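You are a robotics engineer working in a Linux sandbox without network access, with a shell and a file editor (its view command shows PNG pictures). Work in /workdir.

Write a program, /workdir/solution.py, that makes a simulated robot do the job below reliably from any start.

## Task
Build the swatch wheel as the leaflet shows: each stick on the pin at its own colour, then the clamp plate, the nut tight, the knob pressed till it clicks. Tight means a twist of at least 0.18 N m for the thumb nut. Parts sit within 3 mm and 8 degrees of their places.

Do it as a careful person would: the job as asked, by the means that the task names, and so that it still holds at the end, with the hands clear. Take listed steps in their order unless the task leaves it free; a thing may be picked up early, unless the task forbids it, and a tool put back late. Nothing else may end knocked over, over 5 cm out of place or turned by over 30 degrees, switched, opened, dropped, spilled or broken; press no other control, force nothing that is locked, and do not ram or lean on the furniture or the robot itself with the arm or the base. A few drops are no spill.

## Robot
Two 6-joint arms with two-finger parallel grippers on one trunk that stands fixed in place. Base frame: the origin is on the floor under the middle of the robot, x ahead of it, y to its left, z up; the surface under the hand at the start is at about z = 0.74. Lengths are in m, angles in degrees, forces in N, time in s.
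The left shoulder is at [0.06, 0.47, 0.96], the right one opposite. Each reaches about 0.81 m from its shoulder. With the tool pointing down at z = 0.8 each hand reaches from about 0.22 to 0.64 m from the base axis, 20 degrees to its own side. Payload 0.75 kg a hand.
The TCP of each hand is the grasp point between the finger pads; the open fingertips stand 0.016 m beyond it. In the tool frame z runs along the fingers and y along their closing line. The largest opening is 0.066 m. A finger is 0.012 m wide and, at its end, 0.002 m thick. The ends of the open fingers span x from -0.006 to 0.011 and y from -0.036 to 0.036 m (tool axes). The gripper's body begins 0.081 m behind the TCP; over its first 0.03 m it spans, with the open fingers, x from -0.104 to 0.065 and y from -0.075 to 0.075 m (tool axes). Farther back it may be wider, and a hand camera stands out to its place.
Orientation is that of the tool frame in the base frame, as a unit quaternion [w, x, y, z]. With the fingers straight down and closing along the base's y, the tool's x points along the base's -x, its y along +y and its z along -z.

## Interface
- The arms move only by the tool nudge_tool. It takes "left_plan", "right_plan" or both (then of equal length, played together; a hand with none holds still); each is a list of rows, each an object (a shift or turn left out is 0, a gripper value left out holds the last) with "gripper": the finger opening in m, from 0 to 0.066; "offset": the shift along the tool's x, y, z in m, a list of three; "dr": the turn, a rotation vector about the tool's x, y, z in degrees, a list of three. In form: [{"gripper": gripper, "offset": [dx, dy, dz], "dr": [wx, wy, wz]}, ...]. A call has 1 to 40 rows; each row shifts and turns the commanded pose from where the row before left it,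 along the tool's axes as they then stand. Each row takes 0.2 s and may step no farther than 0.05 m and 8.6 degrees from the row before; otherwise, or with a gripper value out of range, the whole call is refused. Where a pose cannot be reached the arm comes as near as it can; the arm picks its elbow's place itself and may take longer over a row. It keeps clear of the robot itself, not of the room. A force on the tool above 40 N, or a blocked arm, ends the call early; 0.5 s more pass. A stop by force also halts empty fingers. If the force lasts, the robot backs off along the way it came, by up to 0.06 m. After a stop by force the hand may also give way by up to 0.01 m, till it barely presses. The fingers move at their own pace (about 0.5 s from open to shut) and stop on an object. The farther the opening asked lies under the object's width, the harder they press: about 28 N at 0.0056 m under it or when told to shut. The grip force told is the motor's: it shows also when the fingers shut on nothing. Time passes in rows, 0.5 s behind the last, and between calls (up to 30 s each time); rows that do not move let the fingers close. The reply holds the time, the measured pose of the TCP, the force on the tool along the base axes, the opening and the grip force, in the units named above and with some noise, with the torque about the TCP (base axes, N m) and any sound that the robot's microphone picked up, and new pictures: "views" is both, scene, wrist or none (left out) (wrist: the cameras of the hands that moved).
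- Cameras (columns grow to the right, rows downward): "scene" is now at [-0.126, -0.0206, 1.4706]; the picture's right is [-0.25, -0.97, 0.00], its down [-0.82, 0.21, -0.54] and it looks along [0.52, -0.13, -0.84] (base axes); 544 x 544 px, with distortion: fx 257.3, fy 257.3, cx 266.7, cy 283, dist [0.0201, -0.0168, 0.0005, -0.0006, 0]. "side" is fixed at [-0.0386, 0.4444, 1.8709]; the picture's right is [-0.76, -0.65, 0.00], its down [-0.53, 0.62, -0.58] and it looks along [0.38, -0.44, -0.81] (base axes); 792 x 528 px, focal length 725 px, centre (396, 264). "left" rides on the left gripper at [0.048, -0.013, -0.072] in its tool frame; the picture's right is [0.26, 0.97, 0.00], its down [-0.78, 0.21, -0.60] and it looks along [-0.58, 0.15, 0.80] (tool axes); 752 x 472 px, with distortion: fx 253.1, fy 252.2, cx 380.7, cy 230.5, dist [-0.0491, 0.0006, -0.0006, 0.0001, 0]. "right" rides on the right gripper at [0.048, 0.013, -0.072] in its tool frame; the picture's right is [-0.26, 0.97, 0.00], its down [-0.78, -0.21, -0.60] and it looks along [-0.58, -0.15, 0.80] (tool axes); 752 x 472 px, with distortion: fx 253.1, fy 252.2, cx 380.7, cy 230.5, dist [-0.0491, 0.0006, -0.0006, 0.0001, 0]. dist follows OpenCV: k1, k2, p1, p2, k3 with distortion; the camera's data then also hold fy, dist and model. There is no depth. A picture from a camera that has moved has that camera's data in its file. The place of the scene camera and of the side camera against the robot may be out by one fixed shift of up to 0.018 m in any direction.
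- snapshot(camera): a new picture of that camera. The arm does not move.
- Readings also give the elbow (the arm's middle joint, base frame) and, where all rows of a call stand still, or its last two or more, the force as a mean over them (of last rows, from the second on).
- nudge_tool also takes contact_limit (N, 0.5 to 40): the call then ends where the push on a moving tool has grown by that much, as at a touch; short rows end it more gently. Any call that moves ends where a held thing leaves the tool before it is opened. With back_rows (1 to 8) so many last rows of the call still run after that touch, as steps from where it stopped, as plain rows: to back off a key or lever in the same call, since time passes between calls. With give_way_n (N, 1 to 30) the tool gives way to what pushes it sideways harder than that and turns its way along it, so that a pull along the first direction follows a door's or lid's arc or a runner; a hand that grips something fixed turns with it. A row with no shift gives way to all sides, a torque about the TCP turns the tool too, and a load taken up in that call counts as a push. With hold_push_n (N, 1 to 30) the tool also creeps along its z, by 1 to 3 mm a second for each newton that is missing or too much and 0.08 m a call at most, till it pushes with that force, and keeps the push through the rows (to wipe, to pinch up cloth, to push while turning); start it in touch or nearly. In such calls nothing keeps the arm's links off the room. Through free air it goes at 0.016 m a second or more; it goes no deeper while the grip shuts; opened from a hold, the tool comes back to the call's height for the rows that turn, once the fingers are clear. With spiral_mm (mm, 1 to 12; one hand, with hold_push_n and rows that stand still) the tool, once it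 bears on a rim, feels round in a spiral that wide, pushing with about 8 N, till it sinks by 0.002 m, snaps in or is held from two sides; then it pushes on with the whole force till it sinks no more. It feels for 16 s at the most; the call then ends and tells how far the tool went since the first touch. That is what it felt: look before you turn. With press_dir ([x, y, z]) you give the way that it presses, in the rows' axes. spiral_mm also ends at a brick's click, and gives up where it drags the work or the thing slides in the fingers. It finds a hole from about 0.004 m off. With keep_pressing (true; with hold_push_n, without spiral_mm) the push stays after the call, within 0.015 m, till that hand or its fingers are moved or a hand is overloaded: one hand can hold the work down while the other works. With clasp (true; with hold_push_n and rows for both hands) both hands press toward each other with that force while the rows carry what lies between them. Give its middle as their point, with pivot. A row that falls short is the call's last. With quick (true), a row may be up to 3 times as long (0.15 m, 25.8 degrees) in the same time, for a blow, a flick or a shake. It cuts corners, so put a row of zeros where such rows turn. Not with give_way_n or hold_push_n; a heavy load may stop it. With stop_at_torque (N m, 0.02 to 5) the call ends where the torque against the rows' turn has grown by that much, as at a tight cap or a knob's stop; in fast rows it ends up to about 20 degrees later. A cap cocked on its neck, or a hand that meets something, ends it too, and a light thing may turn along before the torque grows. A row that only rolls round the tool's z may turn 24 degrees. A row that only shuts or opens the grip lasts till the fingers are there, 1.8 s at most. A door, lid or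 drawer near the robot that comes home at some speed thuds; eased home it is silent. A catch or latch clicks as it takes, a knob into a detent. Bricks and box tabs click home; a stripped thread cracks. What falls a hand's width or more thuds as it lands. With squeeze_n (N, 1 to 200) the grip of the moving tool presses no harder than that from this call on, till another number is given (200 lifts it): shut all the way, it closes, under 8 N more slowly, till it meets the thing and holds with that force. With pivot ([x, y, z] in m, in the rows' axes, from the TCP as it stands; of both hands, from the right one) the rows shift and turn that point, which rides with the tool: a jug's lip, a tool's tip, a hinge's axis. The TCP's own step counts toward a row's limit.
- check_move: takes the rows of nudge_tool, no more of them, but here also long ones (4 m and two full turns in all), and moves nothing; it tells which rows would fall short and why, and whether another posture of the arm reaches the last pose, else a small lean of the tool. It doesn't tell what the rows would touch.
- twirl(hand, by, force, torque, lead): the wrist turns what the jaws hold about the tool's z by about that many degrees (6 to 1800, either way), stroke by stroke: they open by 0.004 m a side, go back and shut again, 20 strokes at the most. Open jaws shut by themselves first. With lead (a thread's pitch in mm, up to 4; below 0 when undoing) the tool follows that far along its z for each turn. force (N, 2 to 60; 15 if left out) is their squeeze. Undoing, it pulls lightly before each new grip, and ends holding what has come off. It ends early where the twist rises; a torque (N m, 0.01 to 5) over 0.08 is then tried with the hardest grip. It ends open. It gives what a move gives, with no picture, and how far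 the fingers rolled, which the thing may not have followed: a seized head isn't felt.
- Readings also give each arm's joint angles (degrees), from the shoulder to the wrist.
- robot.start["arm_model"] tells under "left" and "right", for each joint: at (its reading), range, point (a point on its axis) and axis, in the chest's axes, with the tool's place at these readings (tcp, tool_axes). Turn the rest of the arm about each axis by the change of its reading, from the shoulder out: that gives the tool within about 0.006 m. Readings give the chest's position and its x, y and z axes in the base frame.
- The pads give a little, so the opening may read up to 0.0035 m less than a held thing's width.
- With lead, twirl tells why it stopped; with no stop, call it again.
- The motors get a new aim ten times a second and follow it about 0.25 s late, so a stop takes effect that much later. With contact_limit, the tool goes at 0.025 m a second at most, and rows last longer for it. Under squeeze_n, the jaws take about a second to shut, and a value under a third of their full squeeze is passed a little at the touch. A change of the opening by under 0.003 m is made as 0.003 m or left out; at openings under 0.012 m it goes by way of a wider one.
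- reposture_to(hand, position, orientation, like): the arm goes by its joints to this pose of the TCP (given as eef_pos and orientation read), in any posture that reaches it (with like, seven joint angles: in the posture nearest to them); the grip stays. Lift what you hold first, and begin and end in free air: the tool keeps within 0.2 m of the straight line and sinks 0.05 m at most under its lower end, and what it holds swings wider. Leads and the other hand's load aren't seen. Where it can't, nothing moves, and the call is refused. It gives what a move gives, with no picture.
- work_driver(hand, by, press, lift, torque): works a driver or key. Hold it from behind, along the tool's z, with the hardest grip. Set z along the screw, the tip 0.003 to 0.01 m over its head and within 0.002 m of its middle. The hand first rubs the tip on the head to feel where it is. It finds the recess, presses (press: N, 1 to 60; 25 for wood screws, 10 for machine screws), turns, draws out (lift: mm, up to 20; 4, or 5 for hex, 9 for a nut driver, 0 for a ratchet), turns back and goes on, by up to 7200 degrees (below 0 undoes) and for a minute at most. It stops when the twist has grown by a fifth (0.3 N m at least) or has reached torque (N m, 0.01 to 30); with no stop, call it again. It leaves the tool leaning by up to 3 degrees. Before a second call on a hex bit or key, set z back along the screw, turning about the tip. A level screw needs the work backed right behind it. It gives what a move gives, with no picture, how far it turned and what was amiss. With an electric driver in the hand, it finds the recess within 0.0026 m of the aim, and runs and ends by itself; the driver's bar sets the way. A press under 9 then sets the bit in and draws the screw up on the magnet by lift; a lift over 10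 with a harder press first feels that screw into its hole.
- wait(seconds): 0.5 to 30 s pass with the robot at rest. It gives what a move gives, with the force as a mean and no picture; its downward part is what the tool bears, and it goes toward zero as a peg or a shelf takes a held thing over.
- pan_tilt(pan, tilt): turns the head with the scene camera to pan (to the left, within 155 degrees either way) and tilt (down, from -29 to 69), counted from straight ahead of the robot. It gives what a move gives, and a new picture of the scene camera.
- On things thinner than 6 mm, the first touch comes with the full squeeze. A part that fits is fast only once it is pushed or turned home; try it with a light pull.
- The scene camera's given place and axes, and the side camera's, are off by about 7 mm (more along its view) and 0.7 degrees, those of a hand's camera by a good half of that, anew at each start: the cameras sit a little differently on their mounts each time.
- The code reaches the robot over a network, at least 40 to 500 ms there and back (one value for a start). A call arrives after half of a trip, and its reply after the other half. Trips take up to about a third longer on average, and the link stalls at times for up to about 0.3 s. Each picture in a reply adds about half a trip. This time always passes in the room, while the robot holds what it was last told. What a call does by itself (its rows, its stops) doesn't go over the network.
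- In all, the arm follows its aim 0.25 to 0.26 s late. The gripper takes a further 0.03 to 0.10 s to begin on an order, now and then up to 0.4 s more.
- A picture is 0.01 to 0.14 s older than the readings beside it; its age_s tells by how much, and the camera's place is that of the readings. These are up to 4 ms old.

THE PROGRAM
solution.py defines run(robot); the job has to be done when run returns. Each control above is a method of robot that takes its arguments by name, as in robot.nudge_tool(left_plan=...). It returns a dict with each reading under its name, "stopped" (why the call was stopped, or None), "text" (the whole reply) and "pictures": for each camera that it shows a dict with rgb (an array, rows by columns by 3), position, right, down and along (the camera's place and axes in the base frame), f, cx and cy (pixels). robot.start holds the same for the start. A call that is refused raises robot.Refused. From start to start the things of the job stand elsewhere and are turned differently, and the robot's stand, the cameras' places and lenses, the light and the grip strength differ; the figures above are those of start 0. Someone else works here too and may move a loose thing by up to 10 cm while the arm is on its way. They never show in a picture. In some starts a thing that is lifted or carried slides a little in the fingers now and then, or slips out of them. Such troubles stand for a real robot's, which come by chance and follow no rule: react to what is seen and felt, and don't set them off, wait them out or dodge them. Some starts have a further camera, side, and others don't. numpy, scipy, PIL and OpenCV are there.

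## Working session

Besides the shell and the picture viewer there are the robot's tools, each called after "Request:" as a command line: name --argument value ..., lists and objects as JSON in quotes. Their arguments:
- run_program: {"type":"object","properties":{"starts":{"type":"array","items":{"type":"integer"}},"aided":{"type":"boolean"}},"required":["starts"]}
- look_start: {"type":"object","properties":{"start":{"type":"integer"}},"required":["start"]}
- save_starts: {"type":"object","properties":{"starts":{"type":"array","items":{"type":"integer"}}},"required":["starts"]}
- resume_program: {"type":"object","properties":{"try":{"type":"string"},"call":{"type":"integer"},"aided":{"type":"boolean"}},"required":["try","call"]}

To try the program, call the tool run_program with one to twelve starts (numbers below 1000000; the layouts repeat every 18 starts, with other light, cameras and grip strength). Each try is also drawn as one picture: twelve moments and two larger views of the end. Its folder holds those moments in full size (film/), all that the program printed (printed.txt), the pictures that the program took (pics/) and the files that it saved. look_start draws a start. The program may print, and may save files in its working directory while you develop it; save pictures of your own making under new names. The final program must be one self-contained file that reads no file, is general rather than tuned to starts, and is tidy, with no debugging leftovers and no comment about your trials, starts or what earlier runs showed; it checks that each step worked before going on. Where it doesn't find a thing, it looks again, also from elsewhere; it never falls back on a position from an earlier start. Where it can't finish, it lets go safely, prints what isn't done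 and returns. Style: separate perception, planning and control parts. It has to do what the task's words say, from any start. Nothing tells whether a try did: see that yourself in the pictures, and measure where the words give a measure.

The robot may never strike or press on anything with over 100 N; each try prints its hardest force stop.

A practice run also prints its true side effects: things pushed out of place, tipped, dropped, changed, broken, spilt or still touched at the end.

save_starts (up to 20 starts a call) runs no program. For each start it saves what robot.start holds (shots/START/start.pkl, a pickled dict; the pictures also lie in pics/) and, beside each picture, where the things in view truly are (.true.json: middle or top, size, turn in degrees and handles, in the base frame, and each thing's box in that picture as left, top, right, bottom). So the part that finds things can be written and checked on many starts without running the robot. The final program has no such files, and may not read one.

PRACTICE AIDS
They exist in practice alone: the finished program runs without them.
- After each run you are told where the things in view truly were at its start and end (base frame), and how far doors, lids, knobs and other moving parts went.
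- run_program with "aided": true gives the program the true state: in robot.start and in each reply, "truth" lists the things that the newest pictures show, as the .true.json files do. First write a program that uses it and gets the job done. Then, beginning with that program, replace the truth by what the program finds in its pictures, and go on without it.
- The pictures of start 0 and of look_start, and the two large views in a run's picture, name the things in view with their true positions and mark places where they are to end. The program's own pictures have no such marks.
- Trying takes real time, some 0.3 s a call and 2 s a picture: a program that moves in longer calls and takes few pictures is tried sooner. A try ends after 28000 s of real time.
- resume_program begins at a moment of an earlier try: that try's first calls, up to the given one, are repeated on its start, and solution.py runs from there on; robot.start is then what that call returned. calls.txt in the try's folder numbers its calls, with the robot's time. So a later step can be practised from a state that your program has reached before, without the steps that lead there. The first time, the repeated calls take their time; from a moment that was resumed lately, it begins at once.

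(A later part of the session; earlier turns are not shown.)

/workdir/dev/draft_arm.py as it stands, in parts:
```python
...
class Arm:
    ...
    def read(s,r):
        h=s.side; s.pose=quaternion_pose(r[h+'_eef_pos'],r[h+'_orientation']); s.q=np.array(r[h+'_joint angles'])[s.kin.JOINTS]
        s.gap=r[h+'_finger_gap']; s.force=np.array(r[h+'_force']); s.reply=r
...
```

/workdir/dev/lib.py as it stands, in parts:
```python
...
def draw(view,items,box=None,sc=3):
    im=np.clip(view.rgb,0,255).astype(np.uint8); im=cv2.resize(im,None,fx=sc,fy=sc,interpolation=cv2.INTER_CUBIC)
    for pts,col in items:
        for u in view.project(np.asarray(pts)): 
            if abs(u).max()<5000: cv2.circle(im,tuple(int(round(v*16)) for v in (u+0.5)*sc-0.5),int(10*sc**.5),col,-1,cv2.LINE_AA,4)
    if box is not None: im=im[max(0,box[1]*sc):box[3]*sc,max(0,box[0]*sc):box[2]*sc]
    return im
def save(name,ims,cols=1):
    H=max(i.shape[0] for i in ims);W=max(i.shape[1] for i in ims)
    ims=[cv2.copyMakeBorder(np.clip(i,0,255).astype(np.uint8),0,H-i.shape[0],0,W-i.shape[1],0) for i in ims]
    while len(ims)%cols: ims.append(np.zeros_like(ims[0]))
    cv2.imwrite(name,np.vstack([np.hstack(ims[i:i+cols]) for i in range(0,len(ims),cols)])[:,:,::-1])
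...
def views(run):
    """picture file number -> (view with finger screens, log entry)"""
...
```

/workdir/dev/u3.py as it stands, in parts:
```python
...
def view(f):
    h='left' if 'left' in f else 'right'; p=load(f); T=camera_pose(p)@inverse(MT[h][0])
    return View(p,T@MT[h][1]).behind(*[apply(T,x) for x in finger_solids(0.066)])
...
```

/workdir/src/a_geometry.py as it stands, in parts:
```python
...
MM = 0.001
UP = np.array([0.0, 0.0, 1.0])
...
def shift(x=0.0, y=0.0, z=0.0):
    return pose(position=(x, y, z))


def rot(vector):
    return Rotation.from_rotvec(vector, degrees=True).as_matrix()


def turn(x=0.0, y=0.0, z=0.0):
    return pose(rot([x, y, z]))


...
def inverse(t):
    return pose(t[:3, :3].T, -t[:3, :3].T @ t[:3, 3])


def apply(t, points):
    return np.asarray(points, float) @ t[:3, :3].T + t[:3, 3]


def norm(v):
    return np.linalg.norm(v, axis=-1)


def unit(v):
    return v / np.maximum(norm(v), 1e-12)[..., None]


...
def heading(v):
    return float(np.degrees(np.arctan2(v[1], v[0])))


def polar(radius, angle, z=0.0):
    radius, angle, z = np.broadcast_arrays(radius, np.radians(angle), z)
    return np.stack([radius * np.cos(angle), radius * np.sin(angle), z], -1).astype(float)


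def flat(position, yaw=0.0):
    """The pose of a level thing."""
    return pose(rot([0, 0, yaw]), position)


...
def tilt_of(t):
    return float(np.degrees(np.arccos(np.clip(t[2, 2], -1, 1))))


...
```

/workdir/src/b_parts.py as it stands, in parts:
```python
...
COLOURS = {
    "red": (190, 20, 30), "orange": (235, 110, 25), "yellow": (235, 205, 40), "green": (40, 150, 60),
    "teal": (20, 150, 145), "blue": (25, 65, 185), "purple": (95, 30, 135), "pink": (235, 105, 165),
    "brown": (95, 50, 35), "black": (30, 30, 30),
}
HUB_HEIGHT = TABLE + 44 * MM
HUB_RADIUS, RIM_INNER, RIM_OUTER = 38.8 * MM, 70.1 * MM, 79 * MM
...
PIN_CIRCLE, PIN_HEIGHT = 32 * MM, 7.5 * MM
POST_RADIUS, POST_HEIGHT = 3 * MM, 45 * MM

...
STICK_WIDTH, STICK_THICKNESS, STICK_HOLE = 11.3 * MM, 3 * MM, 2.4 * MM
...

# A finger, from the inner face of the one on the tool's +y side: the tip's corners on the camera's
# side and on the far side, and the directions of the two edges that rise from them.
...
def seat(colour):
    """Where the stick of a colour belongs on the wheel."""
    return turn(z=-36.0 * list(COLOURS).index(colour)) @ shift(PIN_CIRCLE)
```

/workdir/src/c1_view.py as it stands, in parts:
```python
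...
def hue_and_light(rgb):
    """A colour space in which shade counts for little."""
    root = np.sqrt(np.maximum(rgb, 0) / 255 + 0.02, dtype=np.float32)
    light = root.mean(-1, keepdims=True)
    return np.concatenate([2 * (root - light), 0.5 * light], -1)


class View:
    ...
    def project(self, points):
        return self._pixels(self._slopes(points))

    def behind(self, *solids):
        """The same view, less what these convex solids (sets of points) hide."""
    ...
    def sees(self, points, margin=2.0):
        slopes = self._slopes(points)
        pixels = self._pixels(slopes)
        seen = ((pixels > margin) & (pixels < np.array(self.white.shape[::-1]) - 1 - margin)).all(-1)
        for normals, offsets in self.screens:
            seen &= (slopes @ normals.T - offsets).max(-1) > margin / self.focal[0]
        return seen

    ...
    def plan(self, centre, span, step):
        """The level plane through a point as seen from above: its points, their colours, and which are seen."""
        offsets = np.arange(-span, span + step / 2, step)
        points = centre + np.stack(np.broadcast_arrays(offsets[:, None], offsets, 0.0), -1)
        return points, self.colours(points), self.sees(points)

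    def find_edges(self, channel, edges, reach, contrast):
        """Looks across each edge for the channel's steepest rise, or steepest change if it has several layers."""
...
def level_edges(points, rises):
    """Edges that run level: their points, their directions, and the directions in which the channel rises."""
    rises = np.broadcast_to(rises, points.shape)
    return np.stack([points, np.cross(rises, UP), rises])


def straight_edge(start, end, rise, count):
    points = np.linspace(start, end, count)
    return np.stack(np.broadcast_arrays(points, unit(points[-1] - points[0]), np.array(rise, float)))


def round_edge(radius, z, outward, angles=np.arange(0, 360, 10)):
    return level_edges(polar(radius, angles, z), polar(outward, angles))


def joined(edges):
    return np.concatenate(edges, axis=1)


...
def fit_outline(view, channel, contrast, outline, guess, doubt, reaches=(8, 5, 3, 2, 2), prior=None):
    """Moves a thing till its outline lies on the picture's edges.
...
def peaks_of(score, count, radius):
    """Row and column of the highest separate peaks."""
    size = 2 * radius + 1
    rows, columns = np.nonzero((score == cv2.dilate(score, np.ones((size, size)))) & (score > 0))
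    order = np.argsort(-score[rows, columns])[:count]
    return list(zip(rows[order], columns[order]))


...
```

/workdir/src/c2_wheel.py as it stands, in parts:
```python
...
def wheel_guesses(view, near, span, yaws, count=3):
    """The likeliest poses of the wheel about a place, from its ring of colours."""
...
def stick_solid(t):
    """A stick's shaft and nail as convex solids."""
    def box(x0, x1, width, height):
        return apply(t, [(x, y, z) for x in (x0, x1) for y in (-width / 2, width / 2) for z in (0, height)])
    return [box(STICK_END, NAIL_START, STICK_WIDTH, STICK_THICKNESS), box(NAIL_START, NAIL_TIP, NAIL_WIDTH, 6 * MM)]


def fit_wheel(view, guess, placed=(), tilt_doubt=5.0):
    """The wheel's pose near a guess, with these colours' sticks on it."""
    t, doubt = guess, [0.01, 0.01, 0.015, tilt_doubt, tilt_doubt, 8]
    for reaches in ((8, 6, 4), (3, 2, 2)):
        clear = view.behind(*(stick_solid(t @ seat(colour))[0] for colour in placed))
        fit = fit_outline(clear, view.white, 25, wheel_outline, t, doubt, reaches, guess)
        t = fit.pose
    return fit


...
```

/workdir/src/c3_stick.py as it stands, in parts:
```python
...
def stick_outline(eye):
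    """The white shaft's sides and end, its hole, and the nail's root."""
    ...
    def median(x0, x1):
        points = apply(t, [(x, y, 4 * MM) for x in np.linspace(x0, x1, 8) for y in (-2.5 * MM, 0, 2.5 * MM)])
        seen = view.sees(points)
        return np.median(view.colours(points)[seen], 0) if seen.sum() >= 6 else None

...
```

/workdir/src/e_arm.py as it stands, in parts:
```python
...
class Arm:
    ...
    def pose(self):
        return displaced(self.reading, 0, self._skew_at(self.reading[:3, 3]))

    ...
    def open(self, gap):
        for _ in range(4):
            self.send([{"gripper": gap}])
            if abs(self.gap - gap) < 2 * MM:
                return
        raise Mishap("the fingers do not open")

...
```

View /workdir/v/m.png

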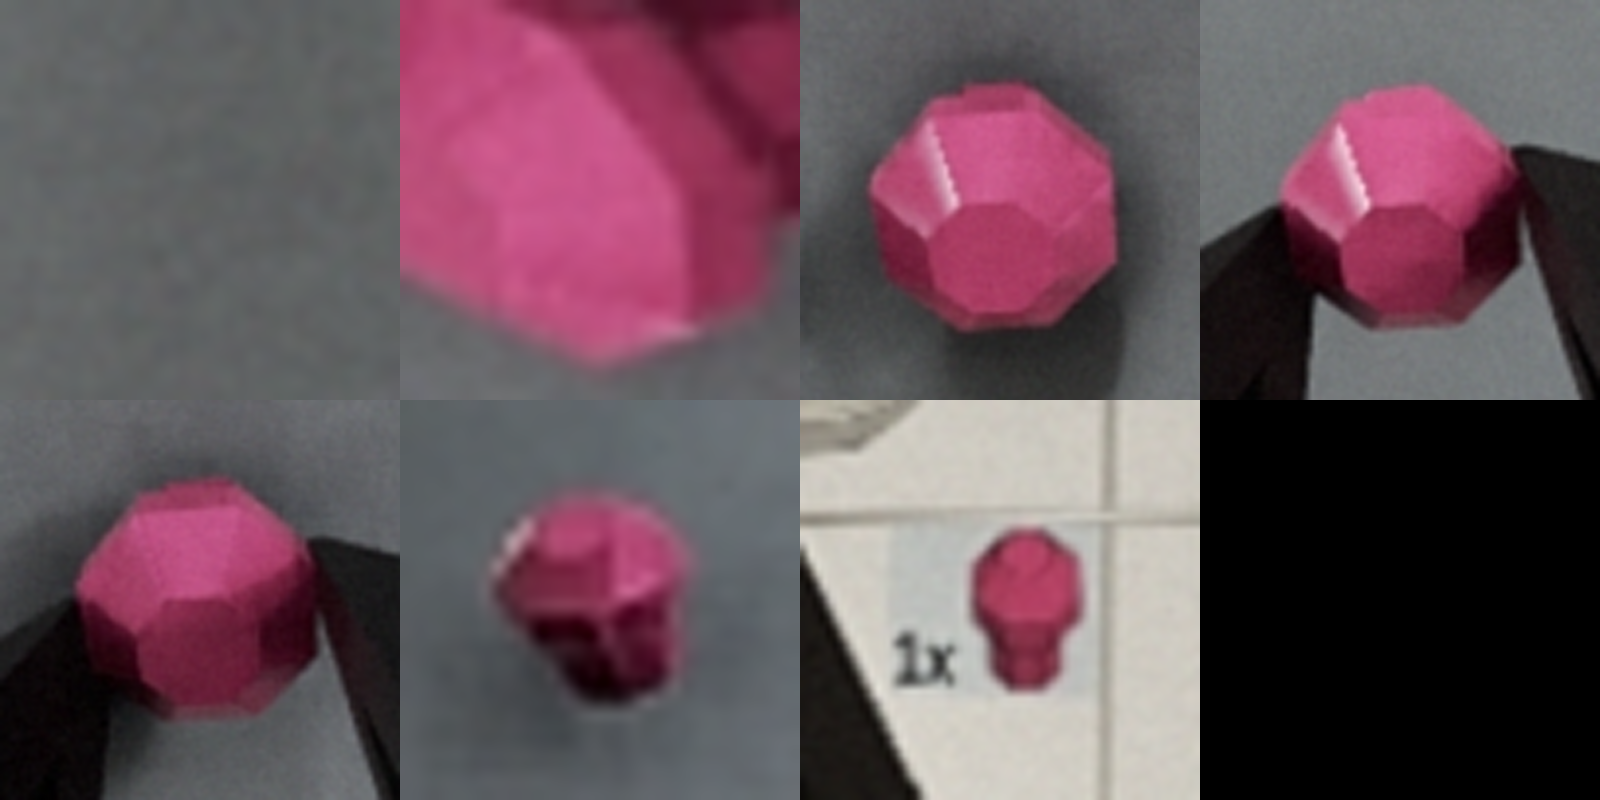

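```bash
cd /workdir && python3 - <<'E'
s=open('src/b_parts.py').read()
s=s.replace('''# A finger,''','''# The round parts have their origins in the middle of their undersides.
PLATE_RADIUS, PLATE_THICKNESS, BOSS_RADIUS, PLATE_HEIGHT = 40 * MM, 3.5 * MM, 10 * MM, 19.5 * MM
NUT_RADIUS, NUT_HEIGHT, BORE = 14 * MM, 12 * MM, 3.1 * MM
KNOB_RADIUS, KNOB_GIRDLE, KNOB_TOP_RADIUS, KNOB_HEIGHT, KNOB_STEM = 12 * MM, 16.5 * MM, 6 * MM, 24 * MM, 8 * MM

# A finger,''')
open('src/b_parts.py','w').write(s)
E
cat > src/c4_round.py <<'E'


# ---- The plate, the nut and the knob -------------------------------------------------

def ring_mean(image, inner, outer):
    """The mean over a ring about each cell; the radii are counted in cells."""
    radius = np.hypot(*np.mgrid[-int(outer):int(outer) + 1, -int(outer):int(outer) + 1])
    kernel = ((radius >= inner) & (radius <= outer)).astype(np.float32)
    return cv2.filter2D(image, -1, kernel / kernel.sum(), borderType=cv2.BORDER_REPLICATE)


def bore_score(colours, radius):
    """How much each cell of a millimetre plan looks like a dark hole in an even disc, and that disc's colour."""
    light = np.log(colours.max(2) + 10)
    face = ring_mean(light, 5.5, radius - 2)
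    spread = np.sqrt(np.maximum(ring_mean(light ** 2, 5.5, radius - 2) - face ** 2, 0))
    return np.minimum(face - ring_mean(light, 0, 2), 1.0) - 3 * spread, ring_mean(colours, 5.5, radius - 2)


def warmth(colours):
    return (colours[..., 0] - colours[..., 2]) / (colours[..., 0] + colours[..., 2] + 20)


class Plate:
    name, height, sighted, yaws = "clamp plate", PLATE_HEIGHT, PLATE_HEIGHT, (0,)
    contrast, radius = 0.025, PLATE_RADIUS

    @staticmethod
    def channel(view):
        return hue_and_light(view.rgb)

    @staticmethod
    def score(colours):
        score, face = bore_score(colours, BOSS_RADIUS / MM)
        return score * np.clip(warmth(face) / 0.25, 0, 1)

    @staticmethod
    def outline(eye):
        return joined([round_edge(PLATE_RADIUS, PLATE_THICKNESS, 1, np.arange(0, 360, 6)),
                       round_edge(BOSS_RADIUS, PLATE_HEIGHT, 1, np.arange(0, 360, 15)),
                       round_edge(BORE, PLATE_HEIGHT, 1, np.arange(0, 360, 15))])


class Nut:
    name, height, sighted, yaws = "thumb nut", NUT_HEIGHT, NUT_HEIGHT, (0, 10, 20)
    contrast, radius = 0.015, NUT_RADIUS

    channel = Plate.channel

    @staticmethod
    def score(colours):
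        score, face = bore_score(colours, NUT_RADIUS / MM)
        return score * np.clip((0.35 - warmth(face)) / 0.1, 0, 1)

    @staticmethod
    def outline(eye):
        flats = [level_edges(polar(NUT_RADIUS, angle) + polar(np.array([-2.2, 0, 2.2]) * MM, angle + 90, NUT_HEIGHT),
                             polar(1, angle)) for angle in range(0, 360, 30)]
        return joined(flats + [round_edge(BORE, NUT_HEIGHT, 1, np.arange(0, 360, 20))])


class Knob:
    name, height, sighted, yaws = "gem knob", KNOB_HEIGHT, KNOB_GIRDLE, (0, 15, 30)
    contrast, radius = 15, KNOB_RADIUS

    @staticmethod
    def channel(view):
        return view.rgb[..., 0] - 1.25 * view.rgb[..., 1]

    @staticmethod
    def score(colours):
        red, green, blue = np.moveaxis(colours, -1, 0)
        magenta = ((red > 1.9 * green + 10) & (blue > 1.25 * green) & (red > 1.25 * blue)).astype(np.float32)
        return ring_mean(magenta, 0, 10) - 2 * ring_mean(magenta, 16, 20)

    @staticmethod
    def outline(eye):
        """The silhouette of the gem, but not where the stem shows under it."""
        def on_girdle(points):
            return points + (eye - points) * ((KNOB_GIRDLE - points[:, 2]) / (eye[2] - points[:, 2]))[:, None]

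        angles = np.arange(0, 360, 45)
        corners = np.vstack([polar(KNOB_RADIUS, angles, KNOB_GIRDLE), polar(KNOB_TOP_RADIUS, angles, KNOB_HEIGHT)])
        flattened = on_girdle(corners)
        order = cv2.convexHull(flattened[:, :2].astype(np.float32), returnPoints=False)[:, 0]
        edges = joined([straight_edge(0.8 * corners[a] + 0.2 * corners[b], 0.2 * corners[a] + 0.8 * corners[b],
                                      np.cross(UP, unit(flattened[b] - flattened[a])), 5)
                        for a, b in zip(order, np.roll(order, -1))])
        return edges[:, norm(on_girdle(edges[0]) - on_girdle(np.zeros((1, 3)))) > 0.8 * KNOB_STEM]


def fit_round(view, part, guess, doubt=(0.005, 0.005, 0.005, 1.5, 1.5, 10), yaws=None):
    channel = part.channel(view)
    fits = [fit_outline(view, channel, part.contrast, part.outline, guess @ turn(z=yaw), doubt, (6, 4, 3, 2, 2))
            for yaw in yaws or part.yaws]
    return max(fits, key=lambda fit: fit.count)


def find_round(view, part, near, span):
    """The part, standing upright within span of a place, or None."""
    points, colours, seen = view.plan(near + UP * part.sighted, span + 0.025, MM)
    score = part.score(colours) * seen * (norm((points - near)[..., :2]) < span)
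    best = None
    for row, column in peaks_of((score * (score > 0.15)).astype(np.float32), 4, 8):
        fit = fit_round(view, part, flat(points[row, column] - UP * part.sighted))
        if fit.count >= 20 and fit.support > (best.support if best else 0.62) and abs(fit.pose[2, 3] - near[2]) < 0.02:
            best = fit
    return best
E
cat > dev/v5.py <<'E'
exec(open('/workdir/dev/lib.py').read())
V=views('runs/011_start4'); ims=[]
for part,ks in((Plate,(89,92,99,101,111,113)),(Nut,(32,35,41,43,45,51,56,58)),(Knob,(62,64,69,71,74,79,83,86))):
    for k in ks:
        v=V[k]; t=[t for t in v.e['r']['truth'] if t['name']==part.name][0]; c=np.r_[t['centre'][:2],t['foot_top_z'][0]]
        t0=time.time(); f=find_round(v,part,c+[0.03,0.02,0.002],0.15); dt=time.time()-t0
        print(part.name,k,None if f is None else '%s tilt %.1f s%.2f n%d d%s'%(((f.pose[:3,3]-c)*1e3).round(1),tilt_of(f.pose),f.support,f.count,(f.doubt*[1e3,1e3,1e3,1,1,1]).round(1)),'%.2fs'%dt)
        if f and k in(92,99,111,35,43,56,64,69,74):
            u=v.project(apply(f.pose,[0,0,part.sighted*.6])).astype(int); h=105 if part is Plate else 52
            ims.append(draw(v,[(apply(f.pose,part.outline(apply(inverse(f.pose),v.eye))[0]),(0,255,0))],(u[0]-h,u[1]-h,u[0]+h,u[1]+h),2 if part is Plate else 4))
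save('v/m.png',ims,3)
E
python3 dev/v5.py
```

```text
clamp plate 89 [ 3.2 -4.6  4.3] tilt 2.9 s0.68 n73 d[ 0.2  0.1  0.5  0.5  0.6 10. ] 0.21s
clamp plate 92 None 0.24s
clamp plate 99 None 0.17s
clamp plate 101 None 0.16s
clamp plate 111 None 0.17s
clamp plate 113 [ 1.2 -6.1  1. ] tilt 2.8 s0.81 n88 d[ 0.1  0.1  0.4  0.4  0.5 10. ] 0.18s
thumb nut 32 [-0.5 -1.   1.4] tilt 0.5 s1.00 n54 d[0.7 0.3 1.3 1.2 1.2 2.6] 0.25s
thumb nut 35 [-0.2 -0.5  1.4] tilt 0.3 s1.00 n54 d[0.5 0.2 0.5 0.8 0.8 1.8] 0.25s
thumb nut 41 [-0.2 -1.   1. ] tilt 0.1 s1.00 n54 d[0.5 0.1 0.4 0.5 0.6 1.7] 0.27s
thumb nut 43 [-0.7 -0.4  1.1] tilt 0.3 s1.00 n41 d[1.  0.2 0.8 0.7 0.9 2.3] 0.21s
thumb nut 45 [-1.  -0.8  1.6] tilt 0.9 s0.95 n40 d[0.9 0.3 0.8 0.7 0.9 2.3] 0.25s
thumb nut 51 [-1.  -1.1  1.4] tilt 0.3 s1.00 n41 d[0.8 0.6 0.8 0.8 0.8 2.5] 0.17s
thumb nut 56 [-0.9 -0.3  1. ] tilt 0.1 s1.00 n54 d[0.5 0.2 0.6 1.1 1.1 2.2] 0.17s
thumb nut 58 [-0.9 -0.2  1. ] tilt 0.4 s1.00 n54 d[0.5 0.4 1.3 1.4 1.4 2.8] 0.18s
gem knob 62 [-1.7 -0.2  5.7] tilt 0.5 s1.00 n40 d[0.6 0.5 1.5 1.4 1.4 2.4] 0.13s
gem knob 64 [-2.3 -0.3  5. ] tilt 0.9 s0.92 n33 d[0.5 0.4 0.8 1.3 1.3 1.9] 0.33s
gem knob 69 [-1.8 -0.   3.5] tilt 1.1 s0.91 n30 d[0.5 0.4 0.6 1.3 1.3 1.8] 0.18s
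gem knob 71 None 0.25s
gem knob 74 None 0.17s
gem knob 79 None 0.30s
gem knob 83 [-2.6 -0.5  4.5] tilt 1.0 s0.97 n35 d[0.6 0.4 0.8 1.3 1.3 1.9] 0.34s
gem knob 86 [-1.8 -0.1  4.4] tilt 0.4 s1.00 n40 d[0.6 0.4 1.4 1.4 1.4 2.3] 0.17s
```

```bash
cd /workdir && cat > dev/v6.py <<'E'
exec(open('/workdir/dev/lib.py').read())
V=views('runs/011_start4'); ims=[]
for part,ks in((Plate,(89,92,99,111)),(Knob,(69,74))):
    for k in ks:
        v=V[k]; t=[t for t in v.e['r']['truth'] if t['name']==part.name][0]; c=np.r_[t['centre'][:2],t['foot_top_z'][0]]; p=flat(c,t['yaw'])
        u=v.project(apply(p,[0,0,part.sighted*.3])).astype(int); h=110 if part is Plate else 55
        ims.append(draw(v,[(apply(p,part.outline(apply(inverse(p),v.eye))[0]),(0,255,0))],(u[0]-h,u[1]-h,u[0]+h,u[1]+h),2 if part is Plate else 4)); print(k,v.e['side'],v.eye.round(3),c)
save('v/m.png',ims,3)
E
python3 dev/v6.py
```

```text
89 left [0.549 0.248 0.947] [0.627 0.232 0.746]
92 left [0.56  0.245 0.867] [0.627 0.232 0.746]
99 left [0.56  0.244 0.838] [0.628 0.232 0.746]
111 left [0.294 0.286 0.877] [0.346 0.272 0.74 ]
69 right [ 0.532 -0.4    0.843] [ 0.576 -0.41   0.74 ]
74 right [ 0.531 -0.4    0.903] [ 0.574 -0.409  0.799]
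```

View /workdir/v/m.png

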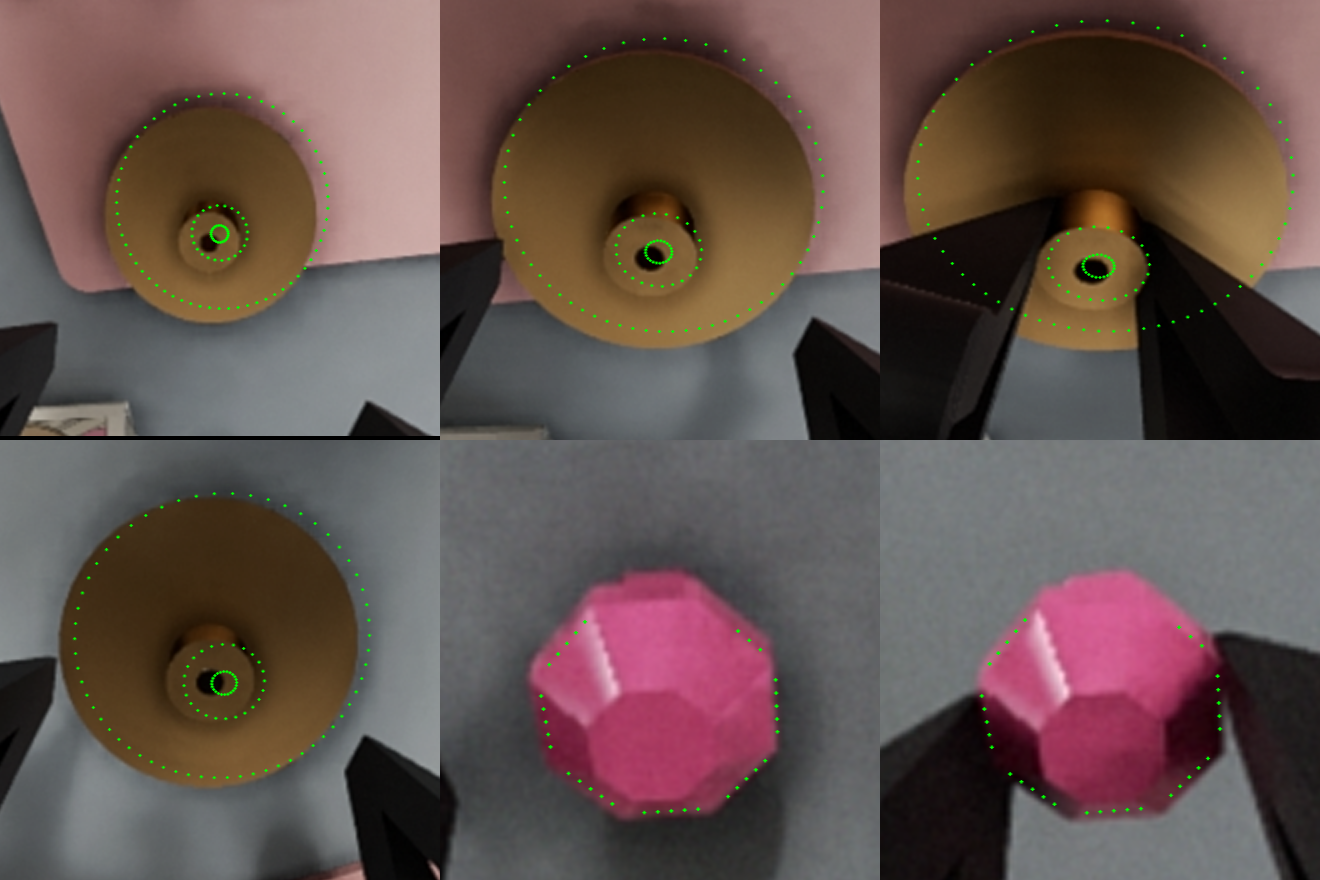

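```bash
cd /workdir && cat > dev/v7.py <<'E'
exec(open('/workdir/dev/lib.py').read())
import itertools
V=views('runs/011_start4')
def truth(v,part): t=[t for t in v.e['r']['truth'] if t['name']==part.name][0]; return np.r_[t['centre'][:2],t['foot_top_z'][0]]
def cost(v,part,t):
    E=part.outline(apply(inverse(t),v.eye)); P=apply(t,E[0]); px,ac,f=v.find_edges(part.channel(v),(P,E[1]@t[:3,:3].T,E[2]@t[:3,:3].T),2,part.contrast); ok=v.sees(P,3)
    return np.minimum(np.abs(((v.project(P)-px)*ac).sum(1))+~f*9,1)[ok].mean()
BOSS_RADIUS=11*MM; PLATE_THICKNESS=1.5*MM
ks=(89,92,99,101,111,113); T={k:find_round(V[k],Plate,truth(V[k],Plate),0.05) for k in ks}; print([None if f is None else round(f.support,2) for f in T.values()])
for BOSS_RADIUS,PLATE_THICKNESS,BORE in [(a*MM,b*MM,c*MM) for a,b,c in((11,1.5,3.1),(10.7,1.5,3.1),(11.3,1.5,3.1),(11,1,3.1),(11,2.5,3.1),(11,3.5,3.1),(11,1.5,3.3),(11,1.5,3.5))]:
    F={k:fit_round(V[k],Plate,T[k].pose,(.005,.005,.005,4,4,1)) for k in ks if T[k]}
    print(BOSS_RADIUS,PLATE_THICKNESS,BORE,'%.3f'%np.mean([cost(V[k],Plate,f.pose) for k,f in F.items()]),[np.degrees(f.pose[:2,2]).round(1).tolist() for f in F.values()])
ks=(62,64,69,83,86)
for KNOB_RADIUS,KNOB_GIRDLE in [(a*MM,b*MM) for a,b in((12,16.5),(12.6,16.5),(13,16.5),(12.6,18),(12.3,18),(13,15))]:
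    F={k:fit_round(V[k],Knob,flat(truth(V[k],Knob)),(.005,.005,.01,.3,.3,10)) for k in ks}
    print(KNOB_RADIUS,KNOB_GIRDLE,'%.3f'%np.mean([cost(V[k],Knob,f.pose) for k,f in F.items()]),[((f.pose[:3,3]-truth(V[k],Knob))*1e3).round(1).tolist() for k,f in F.items()])
for k in(69,71,74,79):
    v=V[k]; c=truth(v,Knob); p,col,seen=v.plan(c+UP*KNOB_GIRDLE,0.04,MM); s=Knob.score(col); print(k,s.max(),(s*seen).max(),col[40,40],fit_round(v,Knob,flat(c))[1:3])
E
python3 dev/v7.py
```

```text
[None, None, None, 0.66, None, 0.94]
0.011 0.0015 0.0031000000000000003 0.349 [[-2.0, 1.5], [-4.1, 1.9]]
0.0107 0.0015 0.0031000000000000003 0.356 [[-3.2, 1.9], [-4.6, 2.1]]
0.011300000000000001 0.0015 0.0031000000000000003 0.372 [[-0.7, 0.5], [-3.7, 1.7]]
0.011 0.001 0.0031000000000000003 0.365 [[-2.0, 1.7], [-4.2, 1.9]]
0.011 0.0025 0.0031000000000000003 0.330 [[-1.8, 0.6], [-3.7, 1.8]]
0.011 0.0035 0.0031000000000000003 0.307 [[-1.6, 0.1], [-3.4, 1.7]]
0.011 0.0015 0.0033 0.424 [[-1.4, 1.8], [-3.9, 1.8]]
0.011 0.0015 0.0035 0.495 [[-0.7, 3.3], [-3.8, 1.8]]
0.012 0.0165 0.291 [[-1.9, -0.2, 5.8], [-2.5, -0.2, 5.3], [-2.3, -0.0, 4.1], [-2.7, -0.3, 4.4], [-2.0, -0.1, 4.7]]
0.0126 0.0165 0.284 [[0.2, -0.6, -3.5], [-0.5, -0.6, -0.1], [-0.0, -0.7, -0.4], [-0.7, -0.2, -0.9], [0.1, 0.0, -4.3]]
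0.013000000000000001 0.0165 0.317 [[1.7, -0.9, -9.7], [0.6, -0.9, -3.2], [-0.1, -0.1, -0.8], [0.5, -0.1, -4.0], [1.6, 0.2, -10.3]]
0.0126 0.018000000000000002 0.276 [[0.2, -0.6, -5.0], [-0.5, -0.6, -1.7], [-0.1, -0.7, -1.9], [-0.6, -0.2, -2.6], [0.1, 0.0, -5.8]]
0.0123 0.018000000000000002 0.270 [[-0.8, -0.4, -0.4], [-1.5, -0.4, 1.1], [-1.1, -0.4, 0.1], [-1.7, -0.3, 0.2], [-0.9, -0.0, -1.3]]
0.013000000000000001 0.015 0.318 [[1.7, -0.9, -8.3], [0.5, -0.8, -1.6], [-0.1, -0.1, 0.7], [0.4, -0.1, -2.3], [1.6, 0.2, -8.9]]
69 0.9432177 0.9432177 [171.9391  60.3158  99.0798] (0.8055555555555556, 29)
71 0.9274448 0.9274448 [156.0285  48.4962  85.2328] (0.9047619047619048, 19)
74 0.9305994 0.9305994 [152.7422  50.2183  83.3468] (0.9523809523809523, 20)
79 1.0 1.0 [119.3267  36.3932  63.9768] (0.8095238095238095, 17)
```

```bash
cd /workdir && cat > dev/v8.py <<'E'
exec(open('/workdir/dev/lib.py').read())
from scipy.optimize import least_squares
V=views('runs/011_start4'); part=Plate
def truth(v,part): t=[t for t in v.e['r']['truth'] if t['name']==part.name][0]; return np.r_[t['centre'][:2],t['foot_top_z'][0]]
ks=(89,92,99,101,111,113); G=[]
for k in ks:
    v=V[k]; p,col,seen=v.plan(truth(v,part)+UP*part.sighted,0.04,MM); s=part.score(col)*seen; r,c=peaks_of(s.astype(np.float32),1,8)[0]; G.append(flat(p[r,c]-UP*part.sighted)); print(k,s.max().round(2),((G[-1][:3,3]-truth(v,part))*1e3).round(1))
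A=np.arange(0,360,10)
def outline(p): return joined([round_edge(40*MM,p[0]*MM,1),round_edge(p[1]*MM,19.5*MM,1),round_edge(p[2]*MM,19.5*MM,1)])
x=np.r_[3,11,3,np.zeros(5*len(ks))]
def P(i,x): d=x[3+5*i:8+5*i]; return G[i]@pose(rot([d[3],d[4],0]),d[:3]*MM)
for reach in(10,8,6,4,3,2,2):
    obs=[]
    for i,k in enumerate(ks):
        v=V[k]; t=P(i,x); E=outline(x); Q=apply(t,E[0]); px,ac,f=v.find_edges(hue_and_light(v.rgb),(Q,E[1]@t[:3,:3].T,E[2]@t[:3,:3].T),reach,0.02); 
        if reach>4: f[36:]=False
        obs.append((v,i,px,ac,f&v.sees(Q,reach+1)))
    def res(x): return np.concatenate([(((v.project(apply(P(i,x),outline(x)[0]))-px)*ac).sum(1))[f] for v,i,px,ac,f in obs]+[x[3:]*0.1,(x[:3]-[3,11,3])*(10 if reach>4 else .01)])
    s=least_squares(res,x,loss='cauchy',f_scale=reach/5); x=s.x
print(x[:3].round(2),x[3:].reshape(-1,5).round(1),np.median(abs(s.fun)))
ims=[]
for i,k in enumerate(ks):
    v=V[k]; u=v.project(apply(P(i,x),[0,0,0.005])).astype(int); h=105
    ims.append(draw(v,[(apply(P(i,x),outline(x)[0]),(0,255,0))],(u[0]-h,u[1]-h,u[0]+h,u[1]+h),2))
save('v/m.png',ims,3)
E
python3 dev/v8.py
```

```text
89 0.88 [ 4. -5.  0.]
92 0.88 [ 2. -2.  0.]
99 0.82 [ 0. -1.  0.]
101 0.81 [ 2. -2.  0.]
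111 0.91 [-1. -2.  0.]
113 0.92 [ 0. -7.  0.]
[ 7.53 11.04  2.95] [[-0.7  0.3  0.7 -1.3 -1.9]
 [-0.3 -0.6  0.7 -1.2 -1.7]
 [ 1.1 -0.8  0.8 -1.2 -1.6]
 [-1.1  0.1  1.8 -0.7 -1. ]
 [ 0.8 -1.8 -1.5 -1.  -1.6]
 [ 1.3  0.9 -2.5 -1.  -1.3]] 0.13242817886152702
```

View /workdir/v/m.png

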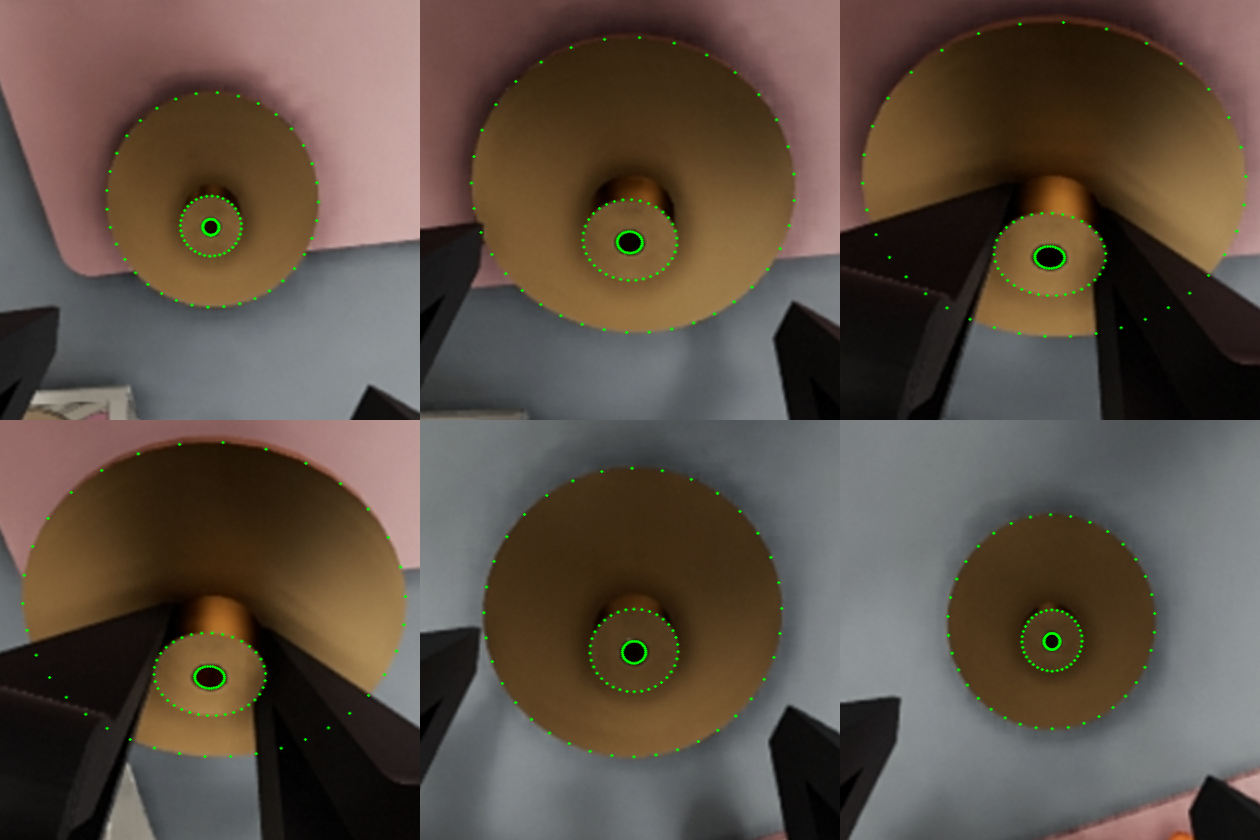

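```bash
cd /workdir && python3 - <<'E'
s=open('src/b_parts.py').read()
s=s.replace("= 40 * MM, 3.5 * MM, 10 * MM, 19.5 * MM","= 40 * MM, 7.5 * MM, 11 * MM, 19.5 * MM").replace("12 * MM, 3.1 * MM","12 * MM, 3 * MM")
s=s.replace("= 12 * MM, 16.5 * MM, 6 * MM","= 12.4 * MM, 17.5 * MM, 6 * MM").replace("TABLE + 44 * MM","TABLE + 43 * MM").replace("3 * MM, 45 * MM","3 * MM, 46 * MM")
open('src/b_parts.py','w').write(s)
s=open('src/c2_wheel.py').read()
a=s.index('def fit_wheel(')
s=s[:a]+'''def drum_solid(t, radius, bottom, top):
    return apply(t, np.vstack([polar(radius, np.arange(0, 360, 20), z) for z in (bottom, top)]))


def wheel_load(t, fitted):
    """What hides parts of the wheel, given the names of the things on it."""
    solids = [stick_solid(t @ seat(name))[0] for name in fitted if name in COLOURS]
    if Plate.name in fitted:
        solids += Plate.solids(t @ shift(z=STICK_THICKNESS)) + [drum_solid(t, NUT_RADIUS, PLATE_HEIGHT, POST_HEIGHT)]
    return solids


def fit_wheel(view, guess, fitted):
    t, doubt = guess, [0.01, 0.01, 0.015, 5, 5, 8]
    for reaches in ((8, 6, 4), (3, 2, 2)):
        fit = fit_outline(view.behind(*wheel_load(t, fitted)), view.white, 25, wheel_outline, t, doubt, reaches, guess)
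        t = fit.pose
    return fit


def find_wheel(view, expected, fitted=(), span=0.02, swing=12):
    """The wheel within span and swing of a pose, or None."""
    yaws = heading(expected[:3, 0]) + np.arange(-swing, swing + 1, 4)
    best = None
    for lift in (0, -8 * MM, 8 * MM):
        for guess in wheel_guesses(view, expected[:3, 3] + UP * lift, span, yaws):
            fit = fit_wheel(view, guess, fitted)
            plausible = abs(fit.pose[2, 3] - HUB_HEIGHT) < 0.03 and tilt_of(fit.pose) < 12
            if plausible and fit.count >= 40 and fit.support > (best.support if best else 0.6):
                best = fit
            if best and best.support > 0.8:
                return best
    return best
'''
open('src/c2_wheel.py','w').write(s)
s=open('src/c4_round.py').read()
s=s.replace('''    contrast, radius = 0.025, PLATE_RADIUS
''','''    contrast, width, grip_floor = 0.025, 2 * BOSS_RADIUS, PLATE_THICKNESS

    @staticmethod
    def solids(t):
        return [drum_solid(t, PLATE_RADIUS, PLATE_THICKNESS / 2, PLATE_THICKNESS),
                drum_solid(t, BOSS_RADIUS, 0, PLATE_HEIGHT)]
''')
s=s.replace('''    contrast, radius = 0.015, NUT_RADIUS

    channel = Plate.channel
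''','''    contrast, width, grip_floor = 0.015, 2 * NUT_RADIUS, 0.0
    channel = Plate.channel

    @staticmethod
    def solids(t):
        return [drum_solid(t, NUT_RADIUS + MM, 0, NUT_HEIGHT)]
''')
s=s.replace('''    contrast, radius = 15, KNOB_RADIUS
''','''    contrast, width, grip_floor = 15, 2 * KNOB_RADIUS, 6 * MM

    @staticmethod
    def solids(t):
        return [drum_solid(t, KNOB_RADIUS, 0, KNOB_HEIGHT)]
''')
open('src/c4_round.py','w').write(s)
E
python3 dev/v5.py | cut -c1-120; cat > dev/v9.py <<'E'
exec(open('/workdir/dev/lib.py').read())
V=views('runs/009_start4'); ims=[]
for k in(66,68,73,82,104,109,123,125):
    v=V[k]; e=v.e; hold=shift(0.0258,0,0.0055)@turn(y=180); f=fit_outline(v,v.white,8,stick_outline,e['pose']@hold,[.004,.001,.001,1,2,1],(5,3,2,2))
    E=stick_outline(apply(inverse(f.pose),v.eye)); P=apply(f.pose,E[0]); print(k,f.support,f.count)
    ims.append(draw(v,[(P[v.sees(P,3)],(0,255,0))],(300,70,480,330),2))
save('v/m.png',ims,4)
E
python3 dev/v9.py
```

```text
clamp plate 89 [ 3.2 -4.6  0.9] tilt 2.2 s0.95 n103 d[ 0.2  0.1  0.4  0.4  0.4 10. ] 0.35s
clamp plate 92 [ 1.7 -2.6  0.7] tilt 2.0 s0.90 n94 d[ 0.1  0.1  0.2  0.2  0.2 10. ] 0.31s
clamp plate 99 [ 1.1 -1.8  0.9] tilt 1.8 s0.92 n66 d[ 0.1  0.1  0.1  0.3  0.3 10. ] 0.19s
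clamp plate 101 [ 0.9 -1.9  1.8] tilt 1.2 s0.99 n71 d[ 0.1  0.1  0.1  0.3  0.3 10. ] 0.19s
clamp plate 111 [-1.  -3.5  0.4] tilt 2.0 s0.92 n98 d[0.9 0.4 2.6 0.3 0.3 7.3] 0.25s
clamp plate 113 [ 0.6 -5.9  0.2] tilt 1.6 s0.95 n103 d[0.8 0.4 3.6 0.4 0.4 6.4] 0.21s
thumb nut 32 [-0.5 -1.   1.5] tilt 0.5 s1.00 n54 d[0.7 0.3 1.3 1.2 1.2 2.5] 0.27s
thumb nut 35 [-0.3 -0.5  1.5] tilt 0.3 s1.00 n54 d[0.5 0.2 0.5 0.8 0.8 1.8] 0.29s
thumb nut 41 [-0.3 -1.   1. ] tilt 0.2 s1.00 n54 d[0.5 0.1 0.4 0.5 0.6 1.7] 0.26s
thumb nut 43 [-1.2 -0.6  1.4] tilt 0.4 s1.00 n41 d[1.  0.2 0.8 0.6 0.9 2.3] 0.27s
thumb nut 45 [-1.  -0.7  1.7] tilt 0.6 s0.90 n38 d[1.  0.4 0.9 0.9 0.9 3. ] 0.39s
thumb nut 51 [-1.2 -1.2  1.6] tilt 0.1 s1.00 n41 d[0.8 0.6 0.8 0.8 0.8 2.4] 0.24s
thumb nut 56 [-1.1 -0.4  1.4] tilt 0.4 s1.00 n54 d[0.4 0.3 0.7 1.1 1.1 1.9] 0.26s
thumb nut 58 [-0.9 -0.2  1.1] tilt 0.3 s1.00 n54 d[0.5 0.4 1.3 1.4 1.4 2.8] 0.31s
gem knob 62 [-0.4 -0.5 -1.3] tilt 0.3 s1.00 n40 d[0.6 0.5 1.5 1.4 1.4 2.4] 0.25s
gem knob 64 [-1.  -0.6  0.6] tilt 0.7 s0.92 n33 d[0.6 0.4 0.8 1.3 1.3 1.9] 0.26s
gem knob 69 [-0.5 -0.3 -0.1] tilt 1.0 s0.91 n30 d[0.5 0.4 0.6 1.3 1.3 1.8] 0.20s
gem knob 71 None 0.21s
gem knob 74 None 0.20s
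gem knob 79 None 0.20s
gem knob 83 [-1.3 -0.3  0.2] tilt 1.0 s0.89 n32 d[0.6 0.4 0.9 1.3 1.3 1.9] 0.35s
gem knob 86 [-0.6  0.  -2. ] tilt 0.2 s1.00 n40 d[0.6 0.5 1.4 1.4 1.4 2.3] 0.20s
66 0.8235294117647058 28
68 0.6470588235294118 22
73 0.9117647058823529 31
82 0.7941176470588235 27
104 0.4117647058823529 14
109 0.3235294117647059 11
123 0.7352941176470589 25
125 0.25806451612903225 16
```

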